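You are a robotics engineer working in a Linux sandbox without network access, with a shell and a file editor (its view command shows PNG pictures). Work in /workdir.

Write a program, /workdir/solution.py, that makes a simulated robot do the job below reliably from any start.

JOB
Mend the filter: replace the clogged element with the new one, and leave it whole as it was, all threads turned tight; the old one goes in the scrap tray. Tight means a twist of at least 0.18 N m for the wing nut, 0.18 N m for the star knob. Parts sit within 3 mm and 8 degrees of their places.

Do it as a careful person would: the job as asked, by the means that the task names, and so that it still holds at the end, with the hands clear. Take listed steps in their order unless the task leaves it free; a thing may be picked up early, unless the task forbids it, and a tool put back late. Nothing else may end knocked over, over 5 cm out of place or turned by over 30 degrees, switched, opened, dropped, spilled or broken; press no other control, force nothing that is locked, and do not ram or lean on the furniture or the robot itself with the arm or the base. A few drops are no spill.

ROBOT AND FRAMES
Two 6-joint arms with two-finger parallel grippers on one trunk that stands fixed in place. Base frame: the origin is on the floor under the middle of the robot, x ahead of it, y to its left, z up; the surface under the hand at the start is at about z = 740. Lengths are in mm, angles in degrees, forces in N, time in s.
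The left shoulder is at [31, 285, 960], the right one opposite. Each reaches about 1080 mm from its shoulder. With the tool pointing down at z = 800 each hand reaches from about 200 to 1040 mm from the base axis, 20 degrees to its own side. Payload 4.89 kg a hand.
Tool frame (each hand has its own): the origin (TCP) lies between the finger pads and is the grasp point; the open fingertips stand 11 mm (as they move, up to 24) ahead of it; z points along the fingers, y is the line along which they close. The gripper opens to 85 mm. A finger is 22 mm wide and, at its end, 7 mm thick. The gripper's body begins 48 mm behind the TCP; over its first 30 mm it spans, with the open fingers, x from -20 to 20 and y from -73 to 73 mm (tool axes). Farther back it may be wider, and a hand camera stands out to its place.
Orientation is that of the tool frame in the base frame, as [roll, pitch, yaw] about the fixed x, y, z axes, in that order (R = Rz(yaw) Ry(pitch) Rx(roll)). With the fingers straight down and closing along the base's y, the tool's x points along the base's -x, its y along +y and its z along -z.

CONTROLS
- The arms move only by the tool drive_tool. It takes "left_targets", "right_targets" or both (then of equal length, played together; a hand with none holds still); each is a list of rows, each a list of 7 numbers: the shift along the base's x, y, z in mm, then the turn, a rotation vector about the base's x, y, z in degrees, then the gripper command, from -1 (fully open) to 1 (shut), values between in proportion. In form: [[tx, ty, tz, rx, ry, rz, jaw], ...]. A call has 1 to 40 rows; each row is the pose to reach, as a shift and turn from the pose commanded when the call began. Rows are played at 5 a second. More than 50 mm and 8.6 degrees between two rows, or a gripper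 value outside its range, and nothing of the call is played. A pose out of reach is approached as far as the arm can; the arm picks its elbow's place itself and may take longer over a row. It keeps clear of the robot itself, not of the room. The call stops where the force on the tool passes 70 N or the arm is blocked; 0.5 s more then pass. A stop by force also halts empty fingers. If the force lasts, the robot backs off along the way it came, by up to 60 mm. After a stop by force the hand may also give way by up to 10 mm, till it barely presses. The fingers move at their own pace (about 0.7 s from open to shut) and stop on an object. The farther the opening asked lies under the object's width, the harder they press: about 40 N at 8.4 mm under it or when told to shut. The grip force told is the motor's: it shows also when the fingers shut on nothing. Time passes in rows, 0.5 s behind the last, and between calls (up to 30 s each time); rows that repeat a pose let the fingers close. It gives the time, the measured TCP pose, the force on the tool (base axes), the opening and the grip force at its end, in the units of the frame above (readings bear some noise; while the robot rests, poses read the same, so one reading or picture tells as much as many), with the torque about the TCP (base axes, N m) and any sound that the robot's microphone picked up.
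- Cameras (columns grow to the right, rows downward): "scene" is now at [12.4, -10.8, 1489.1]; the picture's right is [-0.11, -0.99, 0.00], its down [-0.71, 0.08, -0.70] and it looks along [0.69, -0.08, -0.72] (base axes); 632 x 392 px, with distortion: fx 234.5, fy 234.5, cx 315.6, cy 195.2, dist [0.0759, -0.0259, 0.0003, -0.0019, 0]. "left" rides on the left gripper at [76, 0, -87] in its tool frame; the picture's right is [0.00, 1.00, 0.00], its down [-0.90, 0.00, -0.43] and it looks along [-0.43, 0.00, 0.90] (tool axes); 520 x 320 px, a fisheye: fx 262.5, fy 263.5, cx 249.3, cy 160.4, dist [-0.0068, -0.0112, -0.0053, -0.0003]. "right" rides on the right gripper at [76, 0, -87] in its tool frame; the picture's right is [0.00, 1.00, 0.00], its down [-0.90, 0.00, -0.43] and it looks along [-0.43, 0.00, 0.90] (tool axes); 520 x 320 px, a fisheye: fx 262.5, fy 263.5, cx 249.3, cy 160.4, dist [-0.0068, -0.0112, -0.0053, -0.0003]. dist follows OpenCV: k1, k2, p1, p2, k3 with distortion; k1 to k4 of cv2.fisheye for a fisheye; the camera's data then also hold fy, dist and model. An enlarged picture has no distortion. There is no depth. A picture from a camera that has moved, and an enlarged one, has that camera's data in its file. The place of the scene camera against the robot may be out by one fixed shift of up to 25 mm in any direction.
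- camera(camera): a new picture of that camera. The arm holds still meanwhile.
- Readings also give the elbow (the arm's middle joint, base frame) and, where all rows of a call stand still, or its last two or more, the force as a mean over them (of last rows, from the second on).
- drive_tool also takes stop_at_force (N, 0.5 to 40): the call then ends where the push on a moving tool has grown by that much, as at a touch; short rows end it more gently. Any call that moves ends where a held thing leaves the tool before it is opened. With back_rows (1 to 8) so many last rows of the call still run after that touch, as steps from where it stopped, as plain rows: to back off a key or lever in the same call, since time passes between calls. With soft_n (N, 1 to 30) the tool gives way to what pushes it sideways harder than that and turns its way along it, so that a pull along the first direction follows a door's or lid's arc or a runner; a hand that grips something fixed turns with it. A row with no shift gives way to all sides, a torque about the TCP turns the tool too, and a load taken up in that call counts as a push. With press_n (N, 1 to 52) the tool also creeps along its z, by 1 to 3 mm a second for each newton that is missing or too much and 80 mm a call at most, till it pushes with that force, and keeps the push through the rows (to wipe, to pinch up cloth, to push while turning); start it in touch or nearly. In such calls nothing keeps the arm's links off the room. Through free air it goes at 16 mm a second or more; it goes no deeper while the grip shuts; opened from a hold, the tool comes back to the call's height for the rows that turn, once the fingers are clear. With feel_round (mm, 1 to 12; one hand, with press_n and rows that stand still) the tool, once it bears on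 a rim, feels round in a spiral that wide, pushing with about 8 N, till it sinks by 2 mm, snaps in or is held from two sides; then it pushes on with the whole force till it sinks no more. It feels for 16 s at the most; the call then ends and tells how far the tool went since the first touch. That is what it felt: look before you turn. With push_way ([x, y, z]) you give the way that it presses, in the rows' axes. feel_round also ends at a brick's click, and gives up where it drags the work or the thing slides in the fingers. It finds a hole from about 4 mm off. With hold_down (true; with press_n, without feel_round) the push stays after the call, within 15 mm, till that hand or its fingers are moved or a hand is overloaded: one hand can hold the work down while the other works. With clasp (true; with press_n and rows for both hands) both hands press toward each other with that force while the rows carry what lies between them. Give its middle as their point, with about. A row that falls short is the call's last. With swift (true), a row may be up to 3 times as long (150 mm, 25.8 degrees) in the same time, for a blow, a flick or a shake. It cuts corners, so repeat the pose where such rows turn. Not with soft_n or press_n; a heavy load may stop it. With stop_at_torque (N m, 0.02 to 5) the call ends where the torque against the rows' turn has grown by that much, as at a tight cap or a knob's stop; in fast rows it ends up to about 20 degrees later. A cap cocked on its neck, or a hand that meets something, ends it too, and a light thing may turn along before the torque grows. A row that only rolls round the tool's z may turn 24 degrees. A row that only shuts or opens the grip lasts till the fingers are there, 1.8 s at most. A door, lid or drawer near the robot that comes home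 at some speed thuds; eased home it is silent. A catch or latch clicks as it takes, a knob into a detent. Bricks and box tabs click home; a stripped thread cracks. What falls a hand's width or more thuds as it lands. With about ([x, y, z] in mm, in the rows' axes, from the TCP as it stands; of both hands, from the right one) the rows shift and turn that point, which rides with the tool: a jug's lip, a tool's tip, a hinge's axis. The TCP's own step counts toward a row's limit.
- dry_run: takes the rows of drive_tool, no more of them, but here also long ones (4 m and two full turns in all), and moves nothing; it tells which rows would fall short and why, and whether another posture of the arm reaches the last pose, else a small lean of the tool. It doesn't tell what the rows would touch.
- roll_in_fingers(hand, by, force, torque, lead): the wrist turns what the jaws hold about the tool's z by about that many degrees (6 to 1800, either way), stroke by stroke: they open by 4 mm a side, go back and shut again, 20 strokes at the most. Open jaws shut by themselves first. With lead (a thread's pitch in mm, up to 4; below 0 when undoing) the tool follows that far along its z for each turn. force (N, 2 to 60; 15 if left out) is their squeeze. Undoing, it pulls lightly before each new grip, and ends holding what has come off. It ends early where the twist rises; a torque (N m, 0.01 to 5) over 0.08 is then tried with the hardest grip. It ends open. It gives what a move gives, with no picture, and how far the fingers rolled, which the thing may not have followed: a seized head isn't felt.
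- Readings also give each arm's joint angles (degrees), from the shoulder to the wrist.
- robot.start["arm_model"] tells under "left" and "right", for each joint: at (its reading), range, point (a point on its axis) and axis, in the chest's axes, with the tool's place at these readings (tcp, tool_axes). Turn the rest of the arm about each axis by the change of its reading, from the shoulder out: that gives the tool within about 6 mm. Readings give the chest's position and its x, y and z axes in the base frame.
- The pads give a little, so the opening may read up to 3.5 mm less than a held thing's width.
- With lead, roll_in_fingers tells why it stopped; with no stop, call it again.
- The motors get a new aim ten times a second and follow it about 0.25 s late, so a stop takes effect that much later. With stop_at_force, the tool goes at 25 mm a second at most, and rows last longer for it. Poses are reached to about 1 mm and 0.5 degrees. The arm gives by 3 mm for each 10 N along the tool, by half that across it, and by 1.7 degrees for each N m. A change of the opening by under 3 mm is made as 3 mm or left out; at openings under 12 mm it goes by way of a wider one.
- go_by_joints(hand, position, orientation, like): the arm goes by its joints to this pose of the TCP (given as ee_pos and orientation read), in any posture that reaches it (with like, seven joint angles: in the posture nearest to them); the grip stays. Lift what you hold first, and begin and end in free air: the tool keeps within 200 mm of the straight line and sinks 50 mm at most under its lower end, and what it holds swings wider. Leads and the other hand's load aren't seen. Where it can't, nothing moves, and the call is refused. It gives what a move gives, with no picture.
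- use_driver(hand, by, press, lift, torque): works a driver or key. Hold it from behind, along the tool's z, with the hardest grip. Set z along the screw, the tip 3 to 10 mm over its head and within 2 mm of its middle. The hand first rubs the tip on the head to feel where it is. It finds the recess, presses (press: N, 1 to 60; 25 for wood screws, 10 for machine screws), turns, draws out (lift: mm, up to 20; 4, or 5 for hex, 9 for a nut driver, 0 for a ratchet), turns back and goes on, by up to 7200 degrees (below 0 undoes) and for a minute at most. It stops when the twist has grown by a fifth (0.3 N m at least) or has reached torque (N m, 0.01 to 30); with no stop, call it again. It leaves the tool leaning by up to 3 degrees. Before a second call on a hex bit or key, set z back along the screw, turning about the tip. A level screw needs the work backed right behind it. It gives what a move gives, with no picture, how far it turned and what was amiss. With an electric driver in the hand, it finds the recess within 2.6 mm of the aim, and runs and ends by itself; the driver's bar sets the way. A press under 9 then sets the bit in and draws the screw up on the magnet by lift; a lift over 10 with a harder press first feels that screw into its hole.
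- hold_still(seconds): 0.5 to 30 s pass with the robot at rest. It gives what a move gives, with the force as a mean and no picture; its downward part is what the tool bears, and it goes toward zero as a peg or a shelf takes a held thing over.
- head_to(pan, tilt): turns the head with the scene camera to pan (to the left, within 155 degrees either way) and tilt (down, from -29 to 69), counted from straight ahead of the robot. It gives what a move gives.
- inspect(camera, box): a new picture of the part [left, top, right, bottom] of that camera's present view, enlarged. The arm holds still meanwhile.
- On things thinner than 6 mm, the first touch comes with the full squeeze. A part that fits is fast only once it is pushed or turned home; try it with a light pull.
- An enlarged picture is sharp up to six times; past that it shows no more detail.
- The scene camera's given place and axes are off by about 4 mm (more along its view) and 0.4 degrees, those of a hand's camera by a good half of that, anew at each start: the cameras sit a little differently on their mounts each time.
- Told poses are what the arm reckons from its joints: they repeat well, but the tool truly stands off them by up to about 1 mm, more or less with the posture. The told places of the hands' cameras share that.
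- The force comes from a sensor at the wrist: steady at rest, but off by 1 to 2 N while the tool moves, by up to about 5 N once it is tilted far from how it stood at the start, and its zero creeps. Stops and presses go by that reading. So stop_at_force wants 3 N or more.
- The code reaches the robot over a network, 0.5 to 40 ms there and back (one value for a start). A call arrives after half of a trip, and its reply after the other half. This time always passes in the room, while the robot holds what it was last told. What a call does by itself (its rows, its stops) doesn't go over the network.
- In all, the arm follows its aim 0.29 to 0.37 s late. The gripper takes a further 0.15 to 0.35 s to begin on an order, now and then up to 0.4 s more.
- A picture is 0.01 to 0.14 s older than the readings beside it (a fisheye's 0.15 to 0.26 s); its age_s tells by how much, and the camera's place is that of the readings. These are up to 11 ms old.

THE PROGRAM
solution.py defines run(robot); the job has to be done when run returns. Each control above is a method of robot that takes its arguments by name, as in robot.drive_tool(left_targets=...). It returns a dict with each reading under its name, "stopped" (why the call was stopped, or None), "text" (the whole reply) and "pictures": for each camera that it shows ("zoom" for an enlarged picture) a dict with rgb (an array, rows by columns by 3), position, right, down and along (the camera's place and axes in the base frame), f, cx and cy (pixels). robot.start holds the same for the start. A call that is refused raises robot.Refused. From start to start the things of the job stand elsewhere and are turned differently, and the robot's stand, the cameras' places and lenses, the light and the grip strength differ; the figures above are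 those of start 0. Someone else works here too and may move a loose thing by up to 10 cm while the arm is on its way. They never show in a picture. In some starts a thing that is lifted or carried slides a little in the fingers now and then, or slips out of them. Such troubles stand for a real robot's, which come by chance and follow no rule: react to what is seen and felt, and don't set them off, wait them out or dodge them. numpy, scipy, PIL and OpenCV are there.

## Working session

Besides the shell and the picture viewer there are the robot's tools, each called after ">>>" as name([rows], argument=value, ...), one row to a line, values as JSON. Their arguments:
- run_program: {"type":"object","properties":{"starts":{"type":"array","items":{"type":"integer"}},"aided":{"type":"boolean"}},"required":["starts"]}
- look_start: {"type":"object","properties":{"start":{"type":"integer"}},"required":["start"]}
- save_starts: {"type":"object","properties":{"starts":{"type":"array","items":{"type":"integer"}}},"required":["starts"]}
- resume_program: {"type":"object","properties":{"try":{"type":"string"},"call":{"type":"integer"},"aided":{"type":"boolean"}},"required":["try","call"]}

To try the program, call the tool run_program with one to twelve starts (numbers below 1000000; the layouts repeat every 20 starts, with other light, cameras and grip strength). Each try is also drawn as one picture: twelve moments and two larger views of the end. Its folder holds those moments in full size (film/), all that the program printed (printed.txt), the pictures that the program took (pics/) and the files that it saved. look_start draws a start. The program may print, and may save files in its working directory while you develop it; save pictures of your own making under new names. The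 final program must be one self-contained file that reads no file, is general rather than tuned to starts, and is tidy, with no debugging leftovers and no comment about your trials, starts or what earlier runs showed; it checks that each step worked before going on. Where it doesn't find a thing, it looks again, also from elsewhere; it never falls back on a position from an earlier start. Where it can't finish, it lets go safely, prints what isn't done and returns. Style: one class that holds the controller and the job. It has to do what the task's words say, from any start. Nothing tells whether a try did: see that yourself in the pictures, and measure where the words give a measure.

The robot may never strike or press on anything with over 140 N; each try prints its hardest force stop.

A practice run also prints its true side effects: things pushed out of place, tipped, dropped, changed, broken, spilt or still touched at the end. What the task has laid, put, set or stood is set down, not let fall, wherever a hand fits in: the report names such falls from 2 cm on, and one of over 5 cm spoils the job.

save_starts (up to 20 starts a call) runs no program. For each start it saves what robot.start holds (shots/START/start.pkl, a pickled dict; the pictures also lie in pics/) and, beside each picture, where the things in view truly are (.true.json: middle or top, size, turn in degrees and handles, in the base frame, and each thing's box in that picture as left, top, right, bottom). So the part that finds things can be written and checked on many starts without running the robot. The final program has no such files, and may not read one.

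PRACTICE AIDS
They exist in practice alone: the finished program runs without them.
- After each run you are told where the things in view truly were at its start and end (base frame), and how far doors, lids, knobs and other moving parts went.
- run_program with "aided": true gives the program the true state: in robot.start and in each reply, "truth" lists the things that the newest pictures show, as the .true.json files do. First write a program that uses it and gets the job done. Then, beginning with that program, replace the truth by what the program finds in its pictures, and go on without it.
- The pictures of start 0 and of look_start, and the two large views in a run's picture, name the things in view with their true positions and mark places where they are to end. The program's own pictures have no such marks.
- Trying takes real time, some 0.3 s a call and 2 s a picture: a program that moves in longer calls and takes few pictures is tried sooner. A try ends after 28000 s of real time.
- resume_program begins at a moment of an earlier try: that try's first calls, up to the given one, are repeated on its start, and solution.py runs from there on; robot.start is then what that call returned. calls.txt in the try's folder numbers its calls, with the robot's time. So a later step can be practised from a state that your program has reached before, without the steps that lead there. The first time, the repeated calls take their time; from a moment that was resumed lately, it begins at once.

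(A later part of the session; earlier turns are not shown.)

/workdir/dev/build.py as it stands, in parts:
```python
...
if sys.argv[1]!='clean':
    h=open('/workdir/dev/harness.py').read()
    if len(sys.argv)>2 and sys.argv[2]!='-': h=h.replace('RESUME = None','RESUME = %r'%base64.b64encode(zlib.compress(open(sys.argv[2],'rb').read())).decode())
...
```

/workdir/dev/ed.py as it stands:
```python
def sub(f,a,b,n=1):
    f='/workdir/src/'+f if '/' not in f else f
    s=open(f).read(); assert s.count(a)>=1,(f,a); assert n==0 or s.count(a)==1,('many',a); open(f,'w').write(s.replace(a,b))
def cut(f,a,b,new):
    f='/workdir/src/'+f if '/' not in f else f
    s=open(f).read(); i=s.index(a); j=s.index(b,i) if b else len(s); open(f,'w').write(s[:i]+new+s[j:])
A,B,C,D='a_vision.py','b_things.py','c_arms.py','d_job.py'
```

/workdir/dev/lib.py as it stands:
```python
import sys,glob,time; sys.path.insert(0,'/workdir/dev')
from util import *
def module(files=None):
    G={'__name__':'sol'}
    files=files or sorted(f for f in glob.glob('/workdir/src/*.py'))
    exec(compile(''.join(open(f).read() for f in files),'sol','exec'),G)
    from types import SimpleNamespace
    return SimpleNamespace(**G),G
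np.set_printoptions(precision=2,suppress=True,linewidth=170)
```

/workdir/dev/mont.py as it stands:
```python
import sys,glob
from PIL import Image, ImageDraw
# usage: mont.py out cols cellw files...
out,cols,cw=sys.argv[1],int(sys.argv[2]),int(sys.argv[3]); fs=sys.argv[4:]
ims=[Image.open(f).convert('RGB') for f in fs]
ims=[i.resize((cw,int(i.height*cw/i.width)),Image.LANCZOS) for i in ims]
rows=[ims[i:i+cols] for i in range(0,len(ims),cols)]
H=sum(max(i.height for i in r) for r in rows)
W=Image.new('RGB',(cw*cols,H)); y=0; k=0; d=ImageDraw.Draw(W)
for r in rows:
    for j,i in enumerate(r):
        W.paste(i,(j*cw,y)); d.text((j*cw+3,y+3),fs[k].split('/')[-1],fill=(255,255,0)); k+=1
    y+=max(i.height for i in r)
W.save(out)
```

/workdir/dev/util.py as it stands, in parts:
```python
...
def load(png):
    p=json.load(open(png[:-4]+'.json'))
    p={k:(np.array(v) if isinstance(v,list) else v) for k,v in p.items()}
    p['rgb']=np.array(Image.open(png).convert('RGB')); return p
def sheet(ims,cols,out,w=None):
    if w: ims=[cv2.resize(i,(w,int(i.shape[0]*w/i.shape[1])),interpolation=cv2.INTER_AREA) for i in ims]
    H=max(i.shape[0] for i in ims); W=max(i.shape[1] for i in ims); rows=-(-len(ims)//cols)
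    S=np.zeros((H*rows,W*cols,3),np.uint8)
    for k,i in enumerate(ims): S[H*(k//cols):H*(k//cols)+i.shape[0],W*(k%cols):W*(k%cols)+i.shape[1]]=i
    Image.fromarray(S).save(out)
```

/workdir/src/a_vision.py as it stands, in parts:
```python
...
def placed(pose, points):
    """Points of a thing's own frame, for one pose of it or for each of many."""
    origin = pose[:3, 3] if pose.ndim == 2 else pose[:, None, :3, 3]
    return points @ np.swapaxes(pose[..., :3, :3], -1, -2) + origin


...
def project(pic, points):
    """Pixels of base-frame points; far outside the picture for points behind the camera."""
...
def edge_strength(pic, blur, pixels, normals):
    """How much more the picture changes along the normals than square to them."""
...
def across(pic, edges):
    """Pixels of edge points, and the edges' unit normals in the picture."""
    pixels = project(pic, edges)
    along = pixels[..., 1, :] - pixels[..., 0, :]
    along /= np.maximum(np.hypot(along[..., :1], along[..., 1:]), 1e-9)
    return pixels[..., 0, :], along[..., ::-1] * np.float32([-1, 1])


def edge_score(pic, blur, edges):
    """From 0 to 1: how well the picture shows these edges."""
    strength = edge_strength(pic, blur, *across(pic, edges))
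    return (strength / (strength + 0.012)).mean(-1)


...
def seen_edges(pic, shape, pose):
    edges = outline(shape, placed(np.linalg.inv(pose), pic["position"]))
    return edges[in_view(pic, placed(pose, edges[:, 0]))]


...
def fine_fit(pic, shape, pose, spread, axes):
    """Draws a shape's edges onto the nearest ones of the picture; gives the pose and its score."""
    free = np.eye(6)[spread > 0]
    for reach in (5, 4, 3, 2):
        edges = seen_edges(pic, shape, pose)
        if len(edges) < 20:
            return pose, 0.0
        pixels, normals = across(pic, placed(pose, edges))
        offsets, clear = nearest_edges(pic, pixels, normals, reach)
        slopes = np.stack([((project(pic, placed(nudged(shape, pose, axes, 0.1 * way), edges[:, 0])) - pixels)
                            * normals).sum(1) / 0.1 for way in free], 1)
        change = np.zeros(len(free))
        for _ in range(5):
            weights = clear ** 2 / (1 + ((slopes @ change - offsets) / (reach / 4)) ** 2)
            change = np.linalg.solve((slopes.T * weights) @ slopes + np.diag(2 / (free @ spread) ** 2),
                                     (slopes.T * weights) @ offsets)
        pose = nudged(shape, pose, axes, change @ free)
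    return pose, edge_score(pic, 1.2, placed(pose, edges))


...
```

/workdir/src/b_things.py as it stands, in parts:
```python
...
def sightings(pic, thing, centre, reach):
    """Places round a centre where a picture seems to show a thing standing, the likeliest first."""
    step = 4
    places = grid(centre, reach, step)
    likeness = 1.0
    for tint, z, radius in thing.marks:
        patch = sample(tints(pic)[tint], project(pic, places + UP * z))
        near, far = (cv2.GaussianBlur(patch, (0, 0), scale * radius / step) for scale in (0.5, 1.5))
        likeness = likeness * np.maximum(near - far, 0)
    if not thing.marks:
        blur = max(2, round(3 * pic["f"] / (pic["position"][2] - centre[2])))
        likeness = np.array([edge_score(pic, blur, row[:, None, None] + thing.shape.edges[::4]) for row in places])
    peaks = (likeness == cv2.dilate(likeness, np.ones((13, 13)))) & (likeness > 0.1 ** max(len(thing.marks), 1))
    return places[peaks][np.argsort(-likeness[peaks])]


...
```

View /tmp/m.png

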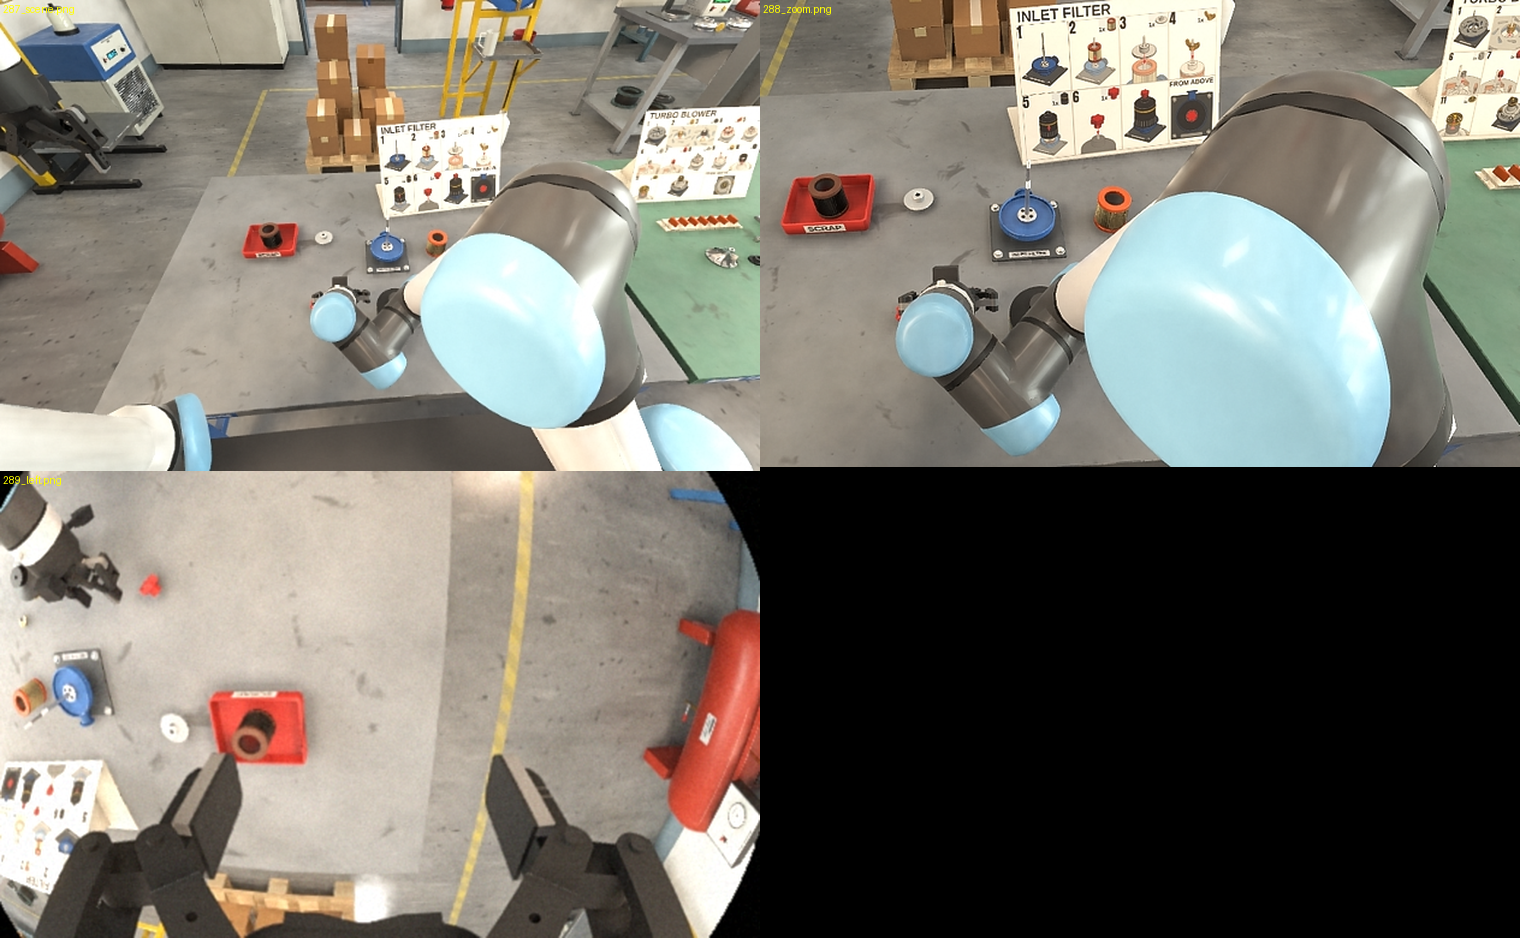

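```bash
cd /workdir && cat src/a_vision.py src/b_things.py src/c_arms.py > solution.py && cat >> solution.py <<'EOF'
def run(robot):
    s=robot.start
    def show(s): print(s['right_ee_pos'],s['right_orientation'],s['right_joint angles'],s['right_force'],s['stopped'],[l for l in s['text'].split('\n') if not l.startswith(('left','right','chest','head pan','time_s','stopped','truth'))])
    show(s)
    robot.inspect(camera='scene',box=[200,100,560,330])
    for i in range(14):
        r=robot.drive_tool(right_targets=[[0,0,-5,0,0,0,1-2*59/85]],stop_at_force=5); show(r)
        if r['stopped']: break
    robot.inspect(camera='scene',box=[200,100,560,330])
    robot.camera(camera='left')
EOF
```

```text
(no output)
```

>>> resume_program(try="024_start1", call=239, aided=true)

```text
start 1: the program ran to its end; ended at 687 s after 15 calls; force stops 0; side effects: none; picture: runs/026_start1/film.png
truly, at the start (base frame, mm): new element middle [634.0, -236.0, 772.0], turned -144.0 degrees; filter hood middle [620.0, -80.0, 843.0], turned -90.0 degrees; star knob middle [620.0, -80.0, 919.0], turned -90.0 degrees; scrap top [700.0, 280.0, 744.0], turned -90.0 degrees
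truly, at the end (base frame, mm): new element middle [634.0, -236.0, 772.0], turned -144.0 degrees; retaining plate middle [707.0, 118.0, 750.0], turned -145.0 degrees; filter hood middle [391.0, -80.0, 803.0], turned -90.0 degrees; wing nut middle [480.0, -224.0, 748.0], turned -82.0 degrees; star knob middle [461.0, 126.0, 754.0], turned -94.0 degrees; clogged element middle [699.0, 278.0, 776.0], turned 165.0 degrees; scrap top [700.0, 280.0, 744.0], turned -90.0 degrees; scrap tray middle [700.0, 280.0, 755.0], turned -90.0 degrees
[459.7, 50.2, 839.3] [179.8, 40.0, 179.3] [48.0, 33.0, 0.0, 117.2, 179.3, 118.7, 41.0] [1.8, -0.3, 0.5] None []
[459.6, 50.0, 834.1] [179.8, 39.9, 179.3] [48.0, 33.7, 0.0, 117.2, 180.0, 118.7, 41.0] [1.1, -0.4, 0.6] None []
[459.6, 49.9, 829.8] [179.8, 40.0, 179.3] [48.0, 34.2, 0.0, 117.3, 180.6, 118.7, 41.0] [1.1, -0.2, 0.6] None []
[459.7, 49.9, 824.9] [179.8, 40.0, 179.3] [48.0, 34.9, 0.0, 117.3, 181.3, 118.7, 41.0] [1.3, -0.4, 0.3] None []
[459.6, 50.0, 819.3] [179.8, 39.9, 179.3] [48.0, 35.7, 0.0, 117.3, 182.0, 118.7, 41.0] [1.5, -0.3, 0.3] None []
[459.8, 50.1, 814.4] [179.8, 40.0, 179.2] [48.0, 36.3, 0.0, 117.2, 182.7, 118.7, 41.0] [1.4, -0.1, 0.7] None []
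[460.0, 50.0, 809.4] [179.8, 39.9, 179.3] [48.0, 37.0, 0.0, 117.2, 183.3, 118.7, 41.0] [1.4, -0.2, 0.8] None []
[459.8, 50.0, 804.0] [179.8, 39.9, 179.3] [48.0, 37.8, 0.0, 117.2, 184.0, 118.7, 41.0] [1.4, -0.2, 0.5] None []
[459.7, 50.2, 799.3] [179.8, 40.0, 179.2] [48.0, 38.4, 0.0, 117.2, 184.7, 118.7, 41.0] [1.4, -0.2, 0.5] None []
[460.0, 50.2, 794.5] [179.8, 39.9, 179.3] [48.0, 39.0, 0.0, 117.1, 185.2, 118.7, 41.0] [1.2, 0.0, 0.5] None []
[459.7, 49.9, 789.4] [179.8, 40.0, 179.3] [48.0, 39.8, 0.0, 117.0, 185.9, 118.7, 41.0] [1.4, -0.4, 0.3] None []
[460.4, 50.9, 787.3] [179.5, 40.2, 179.0] [47.9, 40.2, 0.0, 116.9, 186.5, 118.7, 41.0] [1.5, -0.1, 0.2] None ['the right forearm leant on something, up to 30 N']
[454.9, 49.8, 798.5] [178.9, 40.6, 178.7] [48.4, 38.6, 0.0, 117.9, 186.3, 118.9, 41.5] [1.7, -0.2, -0.2] stopped in row 1 (right hand): the arm was blocked (forearm on something outside); the commanded pose is now the measured one ['the right forearm leant on something, up to 80 N', 'hardest press of base, trunk or arm so far: 79 N', 'stops so far: 1']
```

```bash
cd /workdir && python3 - <<'EOF'
import pickle,numpy as np
from types import SimpleNamespace
np.set_printoptions(precision=1,suppress=True)
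d=pickle.load(open('runs/019_start1/state_160.pkl','rb'))
for t in d['things']: print(t['name'],t['pose'][:3,3])
F=pickle.load(open('runs/024_start1/fits.pkl','rb'))
last=None
for f in F:
    t=f['truth'].get('star knob')
    if t and (t['centre'],t['tilt'])!=last: last=(t['centre'],t['tilt']); print(f['call'],t['at'],last)
F=pickle.load(open('runs/019_start1/fits.pkl','rb'))
last=None
for f in F:
    t=f['truth'].get('star knob')
    if t and (t['centre'],t['tilt'])!=last: last=(t['centre'],t['tilt']); print(f['call'],t['at'],last)
EOF
python3 dev/mont.py /tmp/m.png 2 760 $(ls runs/026_start1/pics/*.png | tail -3) runs/024_start1/film/03_571s.png
```

```text
star knob [467.6  49.2 740. ]
hood [391.3 -79.2 740. ]
wing nut [ 492.2 -231.3  740. ]
retaining plate [721.1  93.9 740. ]
clogged element [700.2 278.7 744. ]
new element [ 628.8 -232.   740. ]
scrap tray [701. 281. 740.]
housing [621.6 -79.1 740. ]
leaflet [ 909.1 -283.9  740. ]
173 173 ([466.0, 48.0, 753.0], 0)
243 243 ([461.0, 126.0, 754.0], 62)
260 260 ([460.0, 126.0, 753.0], 0)
281 281 ([461.0, 127.0, 753.0], 0)
378 378 ([457.0, 120.0, 754.0], 62)
2 2 ([620.0, -80.0, 919.0], 0)
57 57 ([470.0, 47.0, 823.0], 0)
60 60 ([466.0, 49.0, 753.0], 0)
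63 63 ([466.0, 48.0, 753.0], 0)
271 271 ([621.0, -79.0, 996.0], 1)
274 274 ([620.0, -80.0, 925.0], 0)
306 306 ([620.0, -80.0, 919.0], 0)
```

View /tmp/m.png

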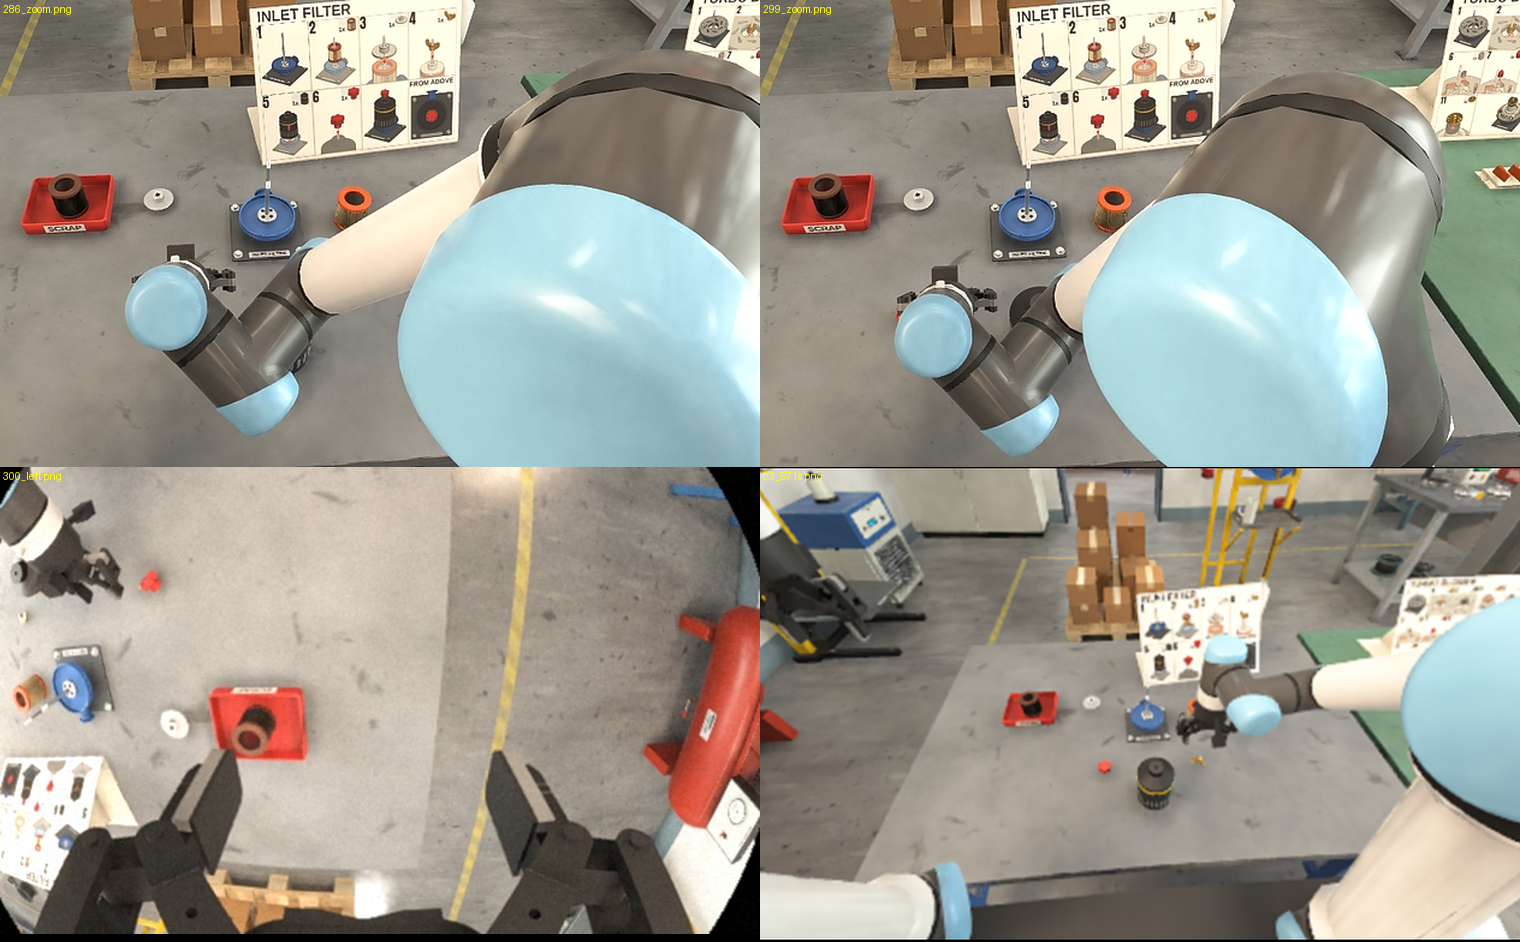

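```bash
cd /workdir && cat dev/util.py | head -60; cat dev/t3.py | head -50; ls runs/024_start1/pics | wc -l
```

```text
import json,pickle,glob,numpy as np,cv2
from PIL import Image
LEAF={0:(887,-346,-102),1:(907,-286,-84),2:(1031,-122,-96),3:(938,-148,-87),4:(489,287,94),5:(948,-98,-92),6:(960,-178,-77),7:(946,-253,-96),8:(900,-254,-103),9:(542,291,92),10:(950,-152,-90),11:(859,-250,-83),12:(590,587,83),14:(523,209,85),15:(815,-346,-92),18:(567,328,80)}
def start(s): return pickle.load(open(f'/workdir/shots/{s}/start.pkl','rb'))
def truth(s):
    th={}
    for f in glob.glob(f'/workdir/shots/{s}/pics/*.true.json'):
        for t in json.load(open(f))['things']: th[t['name']]=t
    return th
def load(png):
    p=json.load(open(png[:-4]+'.json'))
    p={k:(np.array(v) if isinstance(v,list) else v) for k,v in p.items()}
    p['rgb']=np.array(Image.open(png).convert('RGB')); return p
def sheet(ims,cols,out,w=None):
    if w: ims=[cv2.resize(i,(w,int(i.shape[0]*w/i.shape[1])),interpolation=cv2.INTER_AREA) for i in ims]
    H=max(i.shape[0] for i in ims); W=max(i.shape[1] for i in ims); rows=-(-len(ims)//cols)
    S=np.zeros((H*rows,W*cols,3),np.uint8)
    for k,i in enumerate(ims): S[H*(k//cols):H*(k//cols)+i.shape[0],W*(k%cols):W*(k%cols)+i.shape[1]]=i
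    Image.fromarray(S).save(out)
from lib import *
V,G=module(['/workdir/src/a_vision.py','/workdir/src/b_things.py'])
things={'filter hood':(V.new_thing('h',V.HOOD,[('red',145,17),('dark',80,45)]),40),'new element':(V.new_thing('e',V.ELEMENT,[('orange',60,29)]),0),'scrap':(V.new_thing('t',V.TRAY,[('red',15,65)],180),0)}
for s in range(20):
    st=start(s); T=truth(s); out=[]
    for n,(th,z) in things.items():
        c=np.array(T[n].get('centre') or T[n]['top'])
        for cam in ('left','right'):
            p=st['pictures'][cam]; p['tool']=V.pose_of(np.array(st[cam+'_ee_pos']),V.turn('xyz',st[cam+'_orientation'])); p['opening']=85
            S=V.sightings(p,th,np.array([700,0,740+z]),600)
            S=S[(S[:,0]>330)&(S[:,0]<1050)]
            S=S[V.in_view(p,S+V.UP*th.shape.height)]
            d=[V.apart(x,c) for x in S]; k=int(np.argmin(d)) if d else -1
            out.append(f"{n[:3]} {cam[0]} "+(f"#{k}/{len(S)} {d[k]:4.0f}" if d and d[k]<40 else f"--/{len(S)}     "))
    t=time.time(); F=np.array(T['filter hood']['centre'])*[1,1,0]+[0,0,740]; pics=list(st['pictures'].values())
    P,sc=V.best_leaflet(pics,F,600,15,np.arange(-180,180,7.5)); P2,s2=V.best_leaflet(pics,P[:3,3],24,4,V.heading(P)+np.arange(-8,8.1,1))
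    print(s,' | '.join(out),P2[:2,3],round(V.heading(P2)),round(float(sc),2),round(float(s2),2),LEAF.get(s),round(time.time()-t,1),flush=True)
202
```

```bash
cd /workdir && cat > dev/fits.py <<'EOF'
"""helpers: reload the fits of a run with their pictures"""
from lib import *
import os
def fits(run):
    F=pickle.load(open(f'/workdir/runs/{run}/fits.pkl','rb'))
    pics=[]
    for f in sorted(glob.glob(f'/workdir/runs/{run}/pics/*_zoom.png')):
        j=json.load(open(f[:-4]+'.json')); pics.append((f,j))
    for r in F:
        p=r['pic']
        c=[(np.linalg.norm(np.array(j['position'])-p['position'])+100*np.linalg.norm(np.array(j['along'])-p['along'])+abs(j['f']-p['f'])+abs(j['cx']-p['cx']),f) for f,j in pics]
        r['file']=min(c)[1]; r['miss']=min(c)[0]
    return F
def pic_of(r):
    return dict(r['pic'],rgb=np.array(Image.open(r['file']).convert('RGB')))
def draw(V,pic,shape,pose,col=(0,255,0),im=None):
    im=pic['rgb'].copy() if im is None else im
    e=V.seen_edges(pic,shape,pose)
    for u,v in V.project(pic,V.placed(pose,e[:,0])): cv2.circle(im,(int(round(u)),int(round(v))),1,col,-1)
    return im
EOF
cd dev && python3 - <<'EOF'
from fits import *
V,G=module()
F=fits('024_start1')
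ims=[]
for r in F:
    if r['shape']=='KNOB' and len(r['guesses'])>5 and r['call'] in (243,247,251,378,381,383,384,386,389,443,446,263):
        p=pic_of(r); print(r['call'],r['file'][-14:],round(r['miss'],1),round(r['score'],2),p['rgb'].shape,round(p['f']),np.linalg.norm(p['position']-r['pose'][:3,3]).round())
        im=draw(V,p,V.KNOB,r['pose']); cv2.putText(im,f"{r['call']} {r['score']:.2f}",(5,25),0,0.9,(255,255,0),2); ims.append(im)
sheet(ims,4,'/tmp/m.png',380)
EOF
```

```text
243 s/288_zoom.png 2.8 0.72 (520, 520, 3) 576 186.0
247 s/292_zoom.png 0.0 0.42 (520, 520, 3) 1406 211.0
251 s/297_zoom.png 2.8 0.64 (520, 520, 3) 1243 196.0
263 s/310_zoom.png 0.0 0.35 (520, 520, 3) 1406 216.0
378 s/432_zoom.png 2.8 0.57 (520, 520, 3) 1031 207.0
381 s/436_zoom.png 0.0 0.38 (520, 520, 3) 1420 211.0
383 s/438_zoom.png 0.0 0.38 (520, 520, 3) 1049 210.0
384 s/439_zoom.png 0.0 0.63 (520, 520, 3) 1168 331.0
386 s/441_zoom.png 0.0 0.43 (520, 520, 3) 1406 203.0
389 s/444_zoom.png 2.8 0.51 (520, 520, 3) 652 886.0
443 s/500_zoom.png 0.0 0.62 (520, 520, 3) 961 630.0
446 s/503_zoom.png 0.0 0.34 (520, 520, 3) 1406 211.0
```

View /tmp/m.png

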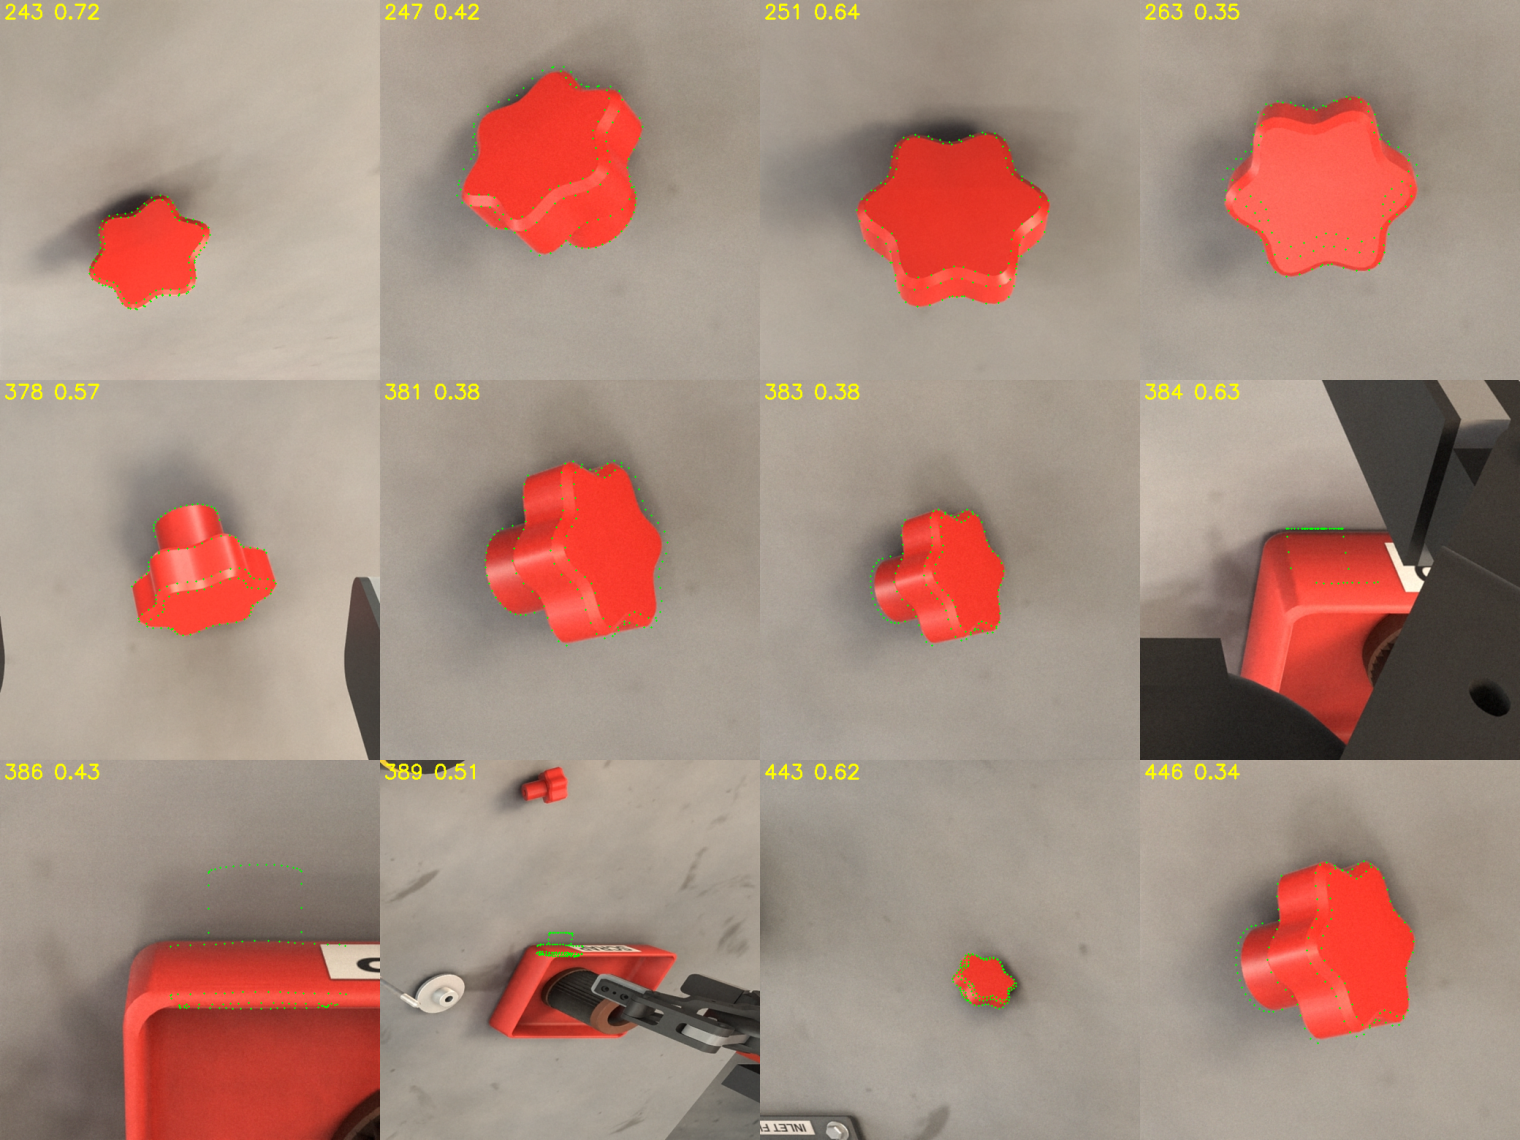

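```bash
cd /workdir && cp -r src src_v2 && cd dev && python3 - <<'EOF'
from ed import *
sub(A,'''    return pose, edge_score(pic, 1.2, placed(pose, edges))
''','''    pixels, normals = across(pic, placed(pose, edges))
    strength = edge_strength(pic, 1.2, pixels, normals)
    rarity = 1 / (3 + ((normals @ normals.T) ** 8).sum(1))  # so that one straight rim doesn't pass for a whole part
    return pose, np.average(strength / (strength + 0.012), weights=rarity)
''')
EOF
cat > /tmp/t.py <<'EOF'
import sys; sys.path.insert(0,'/workdir/dev')
from fits import *
V,G=module()
import collections
R=collections.defaultdict(list)
for run in sys.argv[1:]:
    for r in fits(run):
        if r['miss']>12: continue
        p=pic_of(r); sh=G[r['shape']]
        e=V.seen_edges(p,sh,r['pose'])
        if len(e)<20: continue
        px,n=V.across(p,V.placed(r['pose'],e)); s=V.edge_strength(p,1.2,px,n); s=s/(s+.012)
        new=np.average(s,weights=1/(3+((n@n.T)**8).sum(1)))
        R[r['shape']].append((round(float(r['score']),2),round(float(new),2),run[-3:],r['call'],len(r['guesses'])))
for k,v in R.items():
    v=[x for x in v if x[0]>0.33]
    d=np.array([b-a for a,b,*_ in v]); print(k,len(v),'diff',np.percentile(d,[0,10,50,90,100]).round(2),'low',sorted(v,key=lambda x:x[1])[:14])
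EOF
python3 /tmp/t.py 019_start1 019_start2 019_start3 019_start9 019_start12; echo; python3 /tmp/t.py 024_start1
```

```text
HOOD 70 diff [-0.03 -0.01  0.    0.    0.01] low [(0.47, 0.44, 'rt9', 278, 2), (0.45, 0.45, 'rt3', 74, 2), (0.48, 0.46, 'rt3', 263, 2), (0.48, 0.47, 'rt2', 264, 2), (0.52, 0.52, 'rt1', 255, 2), (0.54, 0.53, 'rt1', 74, 2), (0.53, 0.53, 'rt2', 260, 2), (0.53, 0.53, 'rt3', 259, 2), (0.55, 0.54, 'rt2', 74, 2), (0.6, 0.6, 'rt1', 2, 1), (0.61, 0.6, 'rt3', 74, 1), (0.6, 0.6, 'rt3', 255, 1), (0.63, 0.62, 'rt1', 251, 1), (0.62, 0.62, 'rt3', 263, 1)]
ELEMENT 70 diff [-0.01 -0.01  0.    0.    0.01] low [(0.53, 0.53, 'rt1', 169, 1), (0.56, 0.57, 'rt2', 178, 1), (0.57, 0.57, 'rt2', 178, 2), (0.61, 0.6, 'rt3', 177, 2), (0.61, 0.6, 't12', 185, 1), (0.62, 0.61, 'rt1', 173, 2), (0.61, 0.61, 'rt9', 169, 1), (0.63, 0.62, 'rt1', 173, 1), (0.62, 0.62, 'rt2', 174, 1), (0.62, 0.62, 'rt2', 174, 2), (0.64, 0.63, 'rt9', 185, 1), (0.64, 0.63, 'rt9', 185, 2), (0.63, 0.63, 't12', 185, 2), (0.64, 0.64, 'rt2', 160, 2)]
TRAY 16 diff [-0.02 -0.01  0.    0.    0.01] low [(0.41, 0.41, 'rt2', 146, 6), (0.58, 0.58, 't12', 8, 6), (0.62, 0.61, 'rt3', 5, 6), (0.63, 0.62, 'rt9', 14, 6), (0.65, 0.64, 'rt2', 6, 6), (0.64, 0.65, 'rt3', 146, 6), (0.66, 0.66, 'rt1', 5, 6), (0.69, 0.68, 'rt3', 163, 6), (0.69, 0.68, 'rt9', 171, 6), (0.72, 0.7, 'rt1', 144, 6), (0.71, 0.7, 'rt9', 154, 6), (0.72, 0.72, 't12', 172, 6), (0.73, 0.73, 'rt2', 149, 6), (0.73, 0.73, 't12', 155, 6)]
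KNOB 110 diff [-0.64 -0.01  0.    0.    0.01] low [(0.67, 0.03, 'rt3', 283, 2), (0.65, 0.26, 'rt9', 70, 2), (0.61, 0.36, 't12', 290, 2), (0.44, 0.44, 'rt3', 8, 2), (0.49, 0.49, 't12', 11, 2), (0.71, 0.5, 'rt2', 284, 2), (0.6, 0.6, 't12', 18, 2), (0.6, 0.6, 't12', 292, 2), (0.61, 0.61, 'rt2', 24, 2), (0.62, 0.62, 'rt2', 57, 3), (0.62, 0.62, 'rt9', 290, 2), (0.62, 0.62, 't12', 28, 2), (0.62, 0.62, 't12', 59, 3), (0.62, 0.62, 't12', 277, 2)]
NUT 75 diff [-0.03 -0.02  0.    0.01  0.02] low [(0.51, 0.48, 'rt9', 222, 3), (0.54, 0.52, 'rt3', 207, 2), (0.54, 0.52, 'rt9', 222, 2), (0.52, 0.52, 'rt9', 227, 6), (0.52, 0.52, 't12', 219, 6), (0.54, 0.53, 'rt1', 203, 3), (0.55, 0.53, 'rt1', 203, 2), (0.54, 0.53, 'rt2', 208, 3), (0.55, 0.53, 'rt3', 207, 3), (0.54, 0.53, 'rt9', 225, 6), (0.54, 0.53, 't12', 216, 3), (0.54, 0.53, 't12', 216, 2), (0.54, 0.53, 't12', 221, 6), (0.54, 0.54, 'rt1', 206, 6)]
PLATE 69 diff [-0.28  0.    0.01  0.02  0.02] low [(0.56, 0.28, 'rt9', 140, 1), (0.51, 0.52, 'rt2', 136, 1), (0.53, 0.54, 't12', 198, 1), (0.54, 0.56, 't12', 198, 2), (0.57, 0.57, 'rt9', 210, 1), (0.55, 0.57, 't12', 142, 1), (0.56, 0.57, 't12', 142, 2), (0.59, 0.59, 'rt9', 204, 2), (0.58, 0.59, 't12', 201, 1), (0.58, 0.59, 't12', 201, 2), (0.61, 0.61, 'rt1', 191, 1), (0.6, 0.61, 'rt2', 193, 1), (0.61, 0.61, 'rt9', 146, 1), (0.6, 0.61, 'rt9', 197, 1)]

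NUT 38 diff [-0.01 -0.01 -0.01  0.    0.05] low [(0.37, 0.36, 'rt1', 432, 36), (0.59, 0.58, 'rt1', 321, 36), (0.6, 0.59, 'rt1', 197, 36), (0.6, 0.59, 'rt1', 330, 36), (0.6, 0.59, 'rt1', 345, 36), (0.62, 0.61, 'rt1', 364, 36), (0.63, 0.63, 'rt1', 175, 36), (0.64, 0.64, 'rt1', 173, 36), (0.64, 0.64, 'rt1', 186, 36), (0.65, 0.64, 'rt1', 208, 36), (0.66, 0.65, 'rt1', 188, 36), (0.66, 0.65, 'rt1', 307, 36), (0.66, 0.65, 'rt1', 359, 36), (0.66, 0.65, 'rt1', 361, 36)]
PLATE 14 diff [-0.01  0.    0.    0.01  0.01] low [(0.35, 0.35, 'rt1', 232, 24), (0.37, 0.37, 'rt1', 415, 24), (0.39, 0.4, 'rt1', 412, 24), (0.41, 0.41, 'rt1', 224, 24), (0.41, 0.41, 'rt1', 228, 24), (0.44, 0.44, 'rt1', 408, 24), (0.55, 0.55, 'rt1', 412, 1), (0.57, 0.56, 'rt1', 228, 1), (0.68, 0.68, 'rt1', 224, 1), (0.68, 0.69, 'rt1', 235, 1), (0.7, 0.7, 'rt1', 415, 1), (0.71, 0.71, 'rt1', 232, 1), (0.74, 0.74, 'rt1', 408, 1), (0.75, 0.76, 'rt1', 418, 1)]
KNOB 28 diff [-0.22 -0.2  -0.01  0.    0.  ] low [(0.42, 0.23, 'rt1', 391, 36), (0.44, 0.24, 'rt1', 452, 36), (0.43, 0.25, 'rt1', 386, 36), (0.43, 0.25, 'rt1', 457, 36), (0.43, 0.26, 'rt1', 396, 36), (0.44, 0.26, 'rt1', 462, 36), (0.51, 0.29, 'rt1', 389, 36), (0.49, 0.29, 'rt1', 450, 36), (0.51, 0.3, 'rt1', 455, 36), (0.52, 0.32, 'rt1', 460, 36), (0.34, 0.33, 'rt1', 446, 36), (0.34, 0.34, 'rt1', 260, 36), (0.35, 0.34, 'rt1', 263, 36), (0.56, 0.35, 'rt1', 394, 36)]
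```

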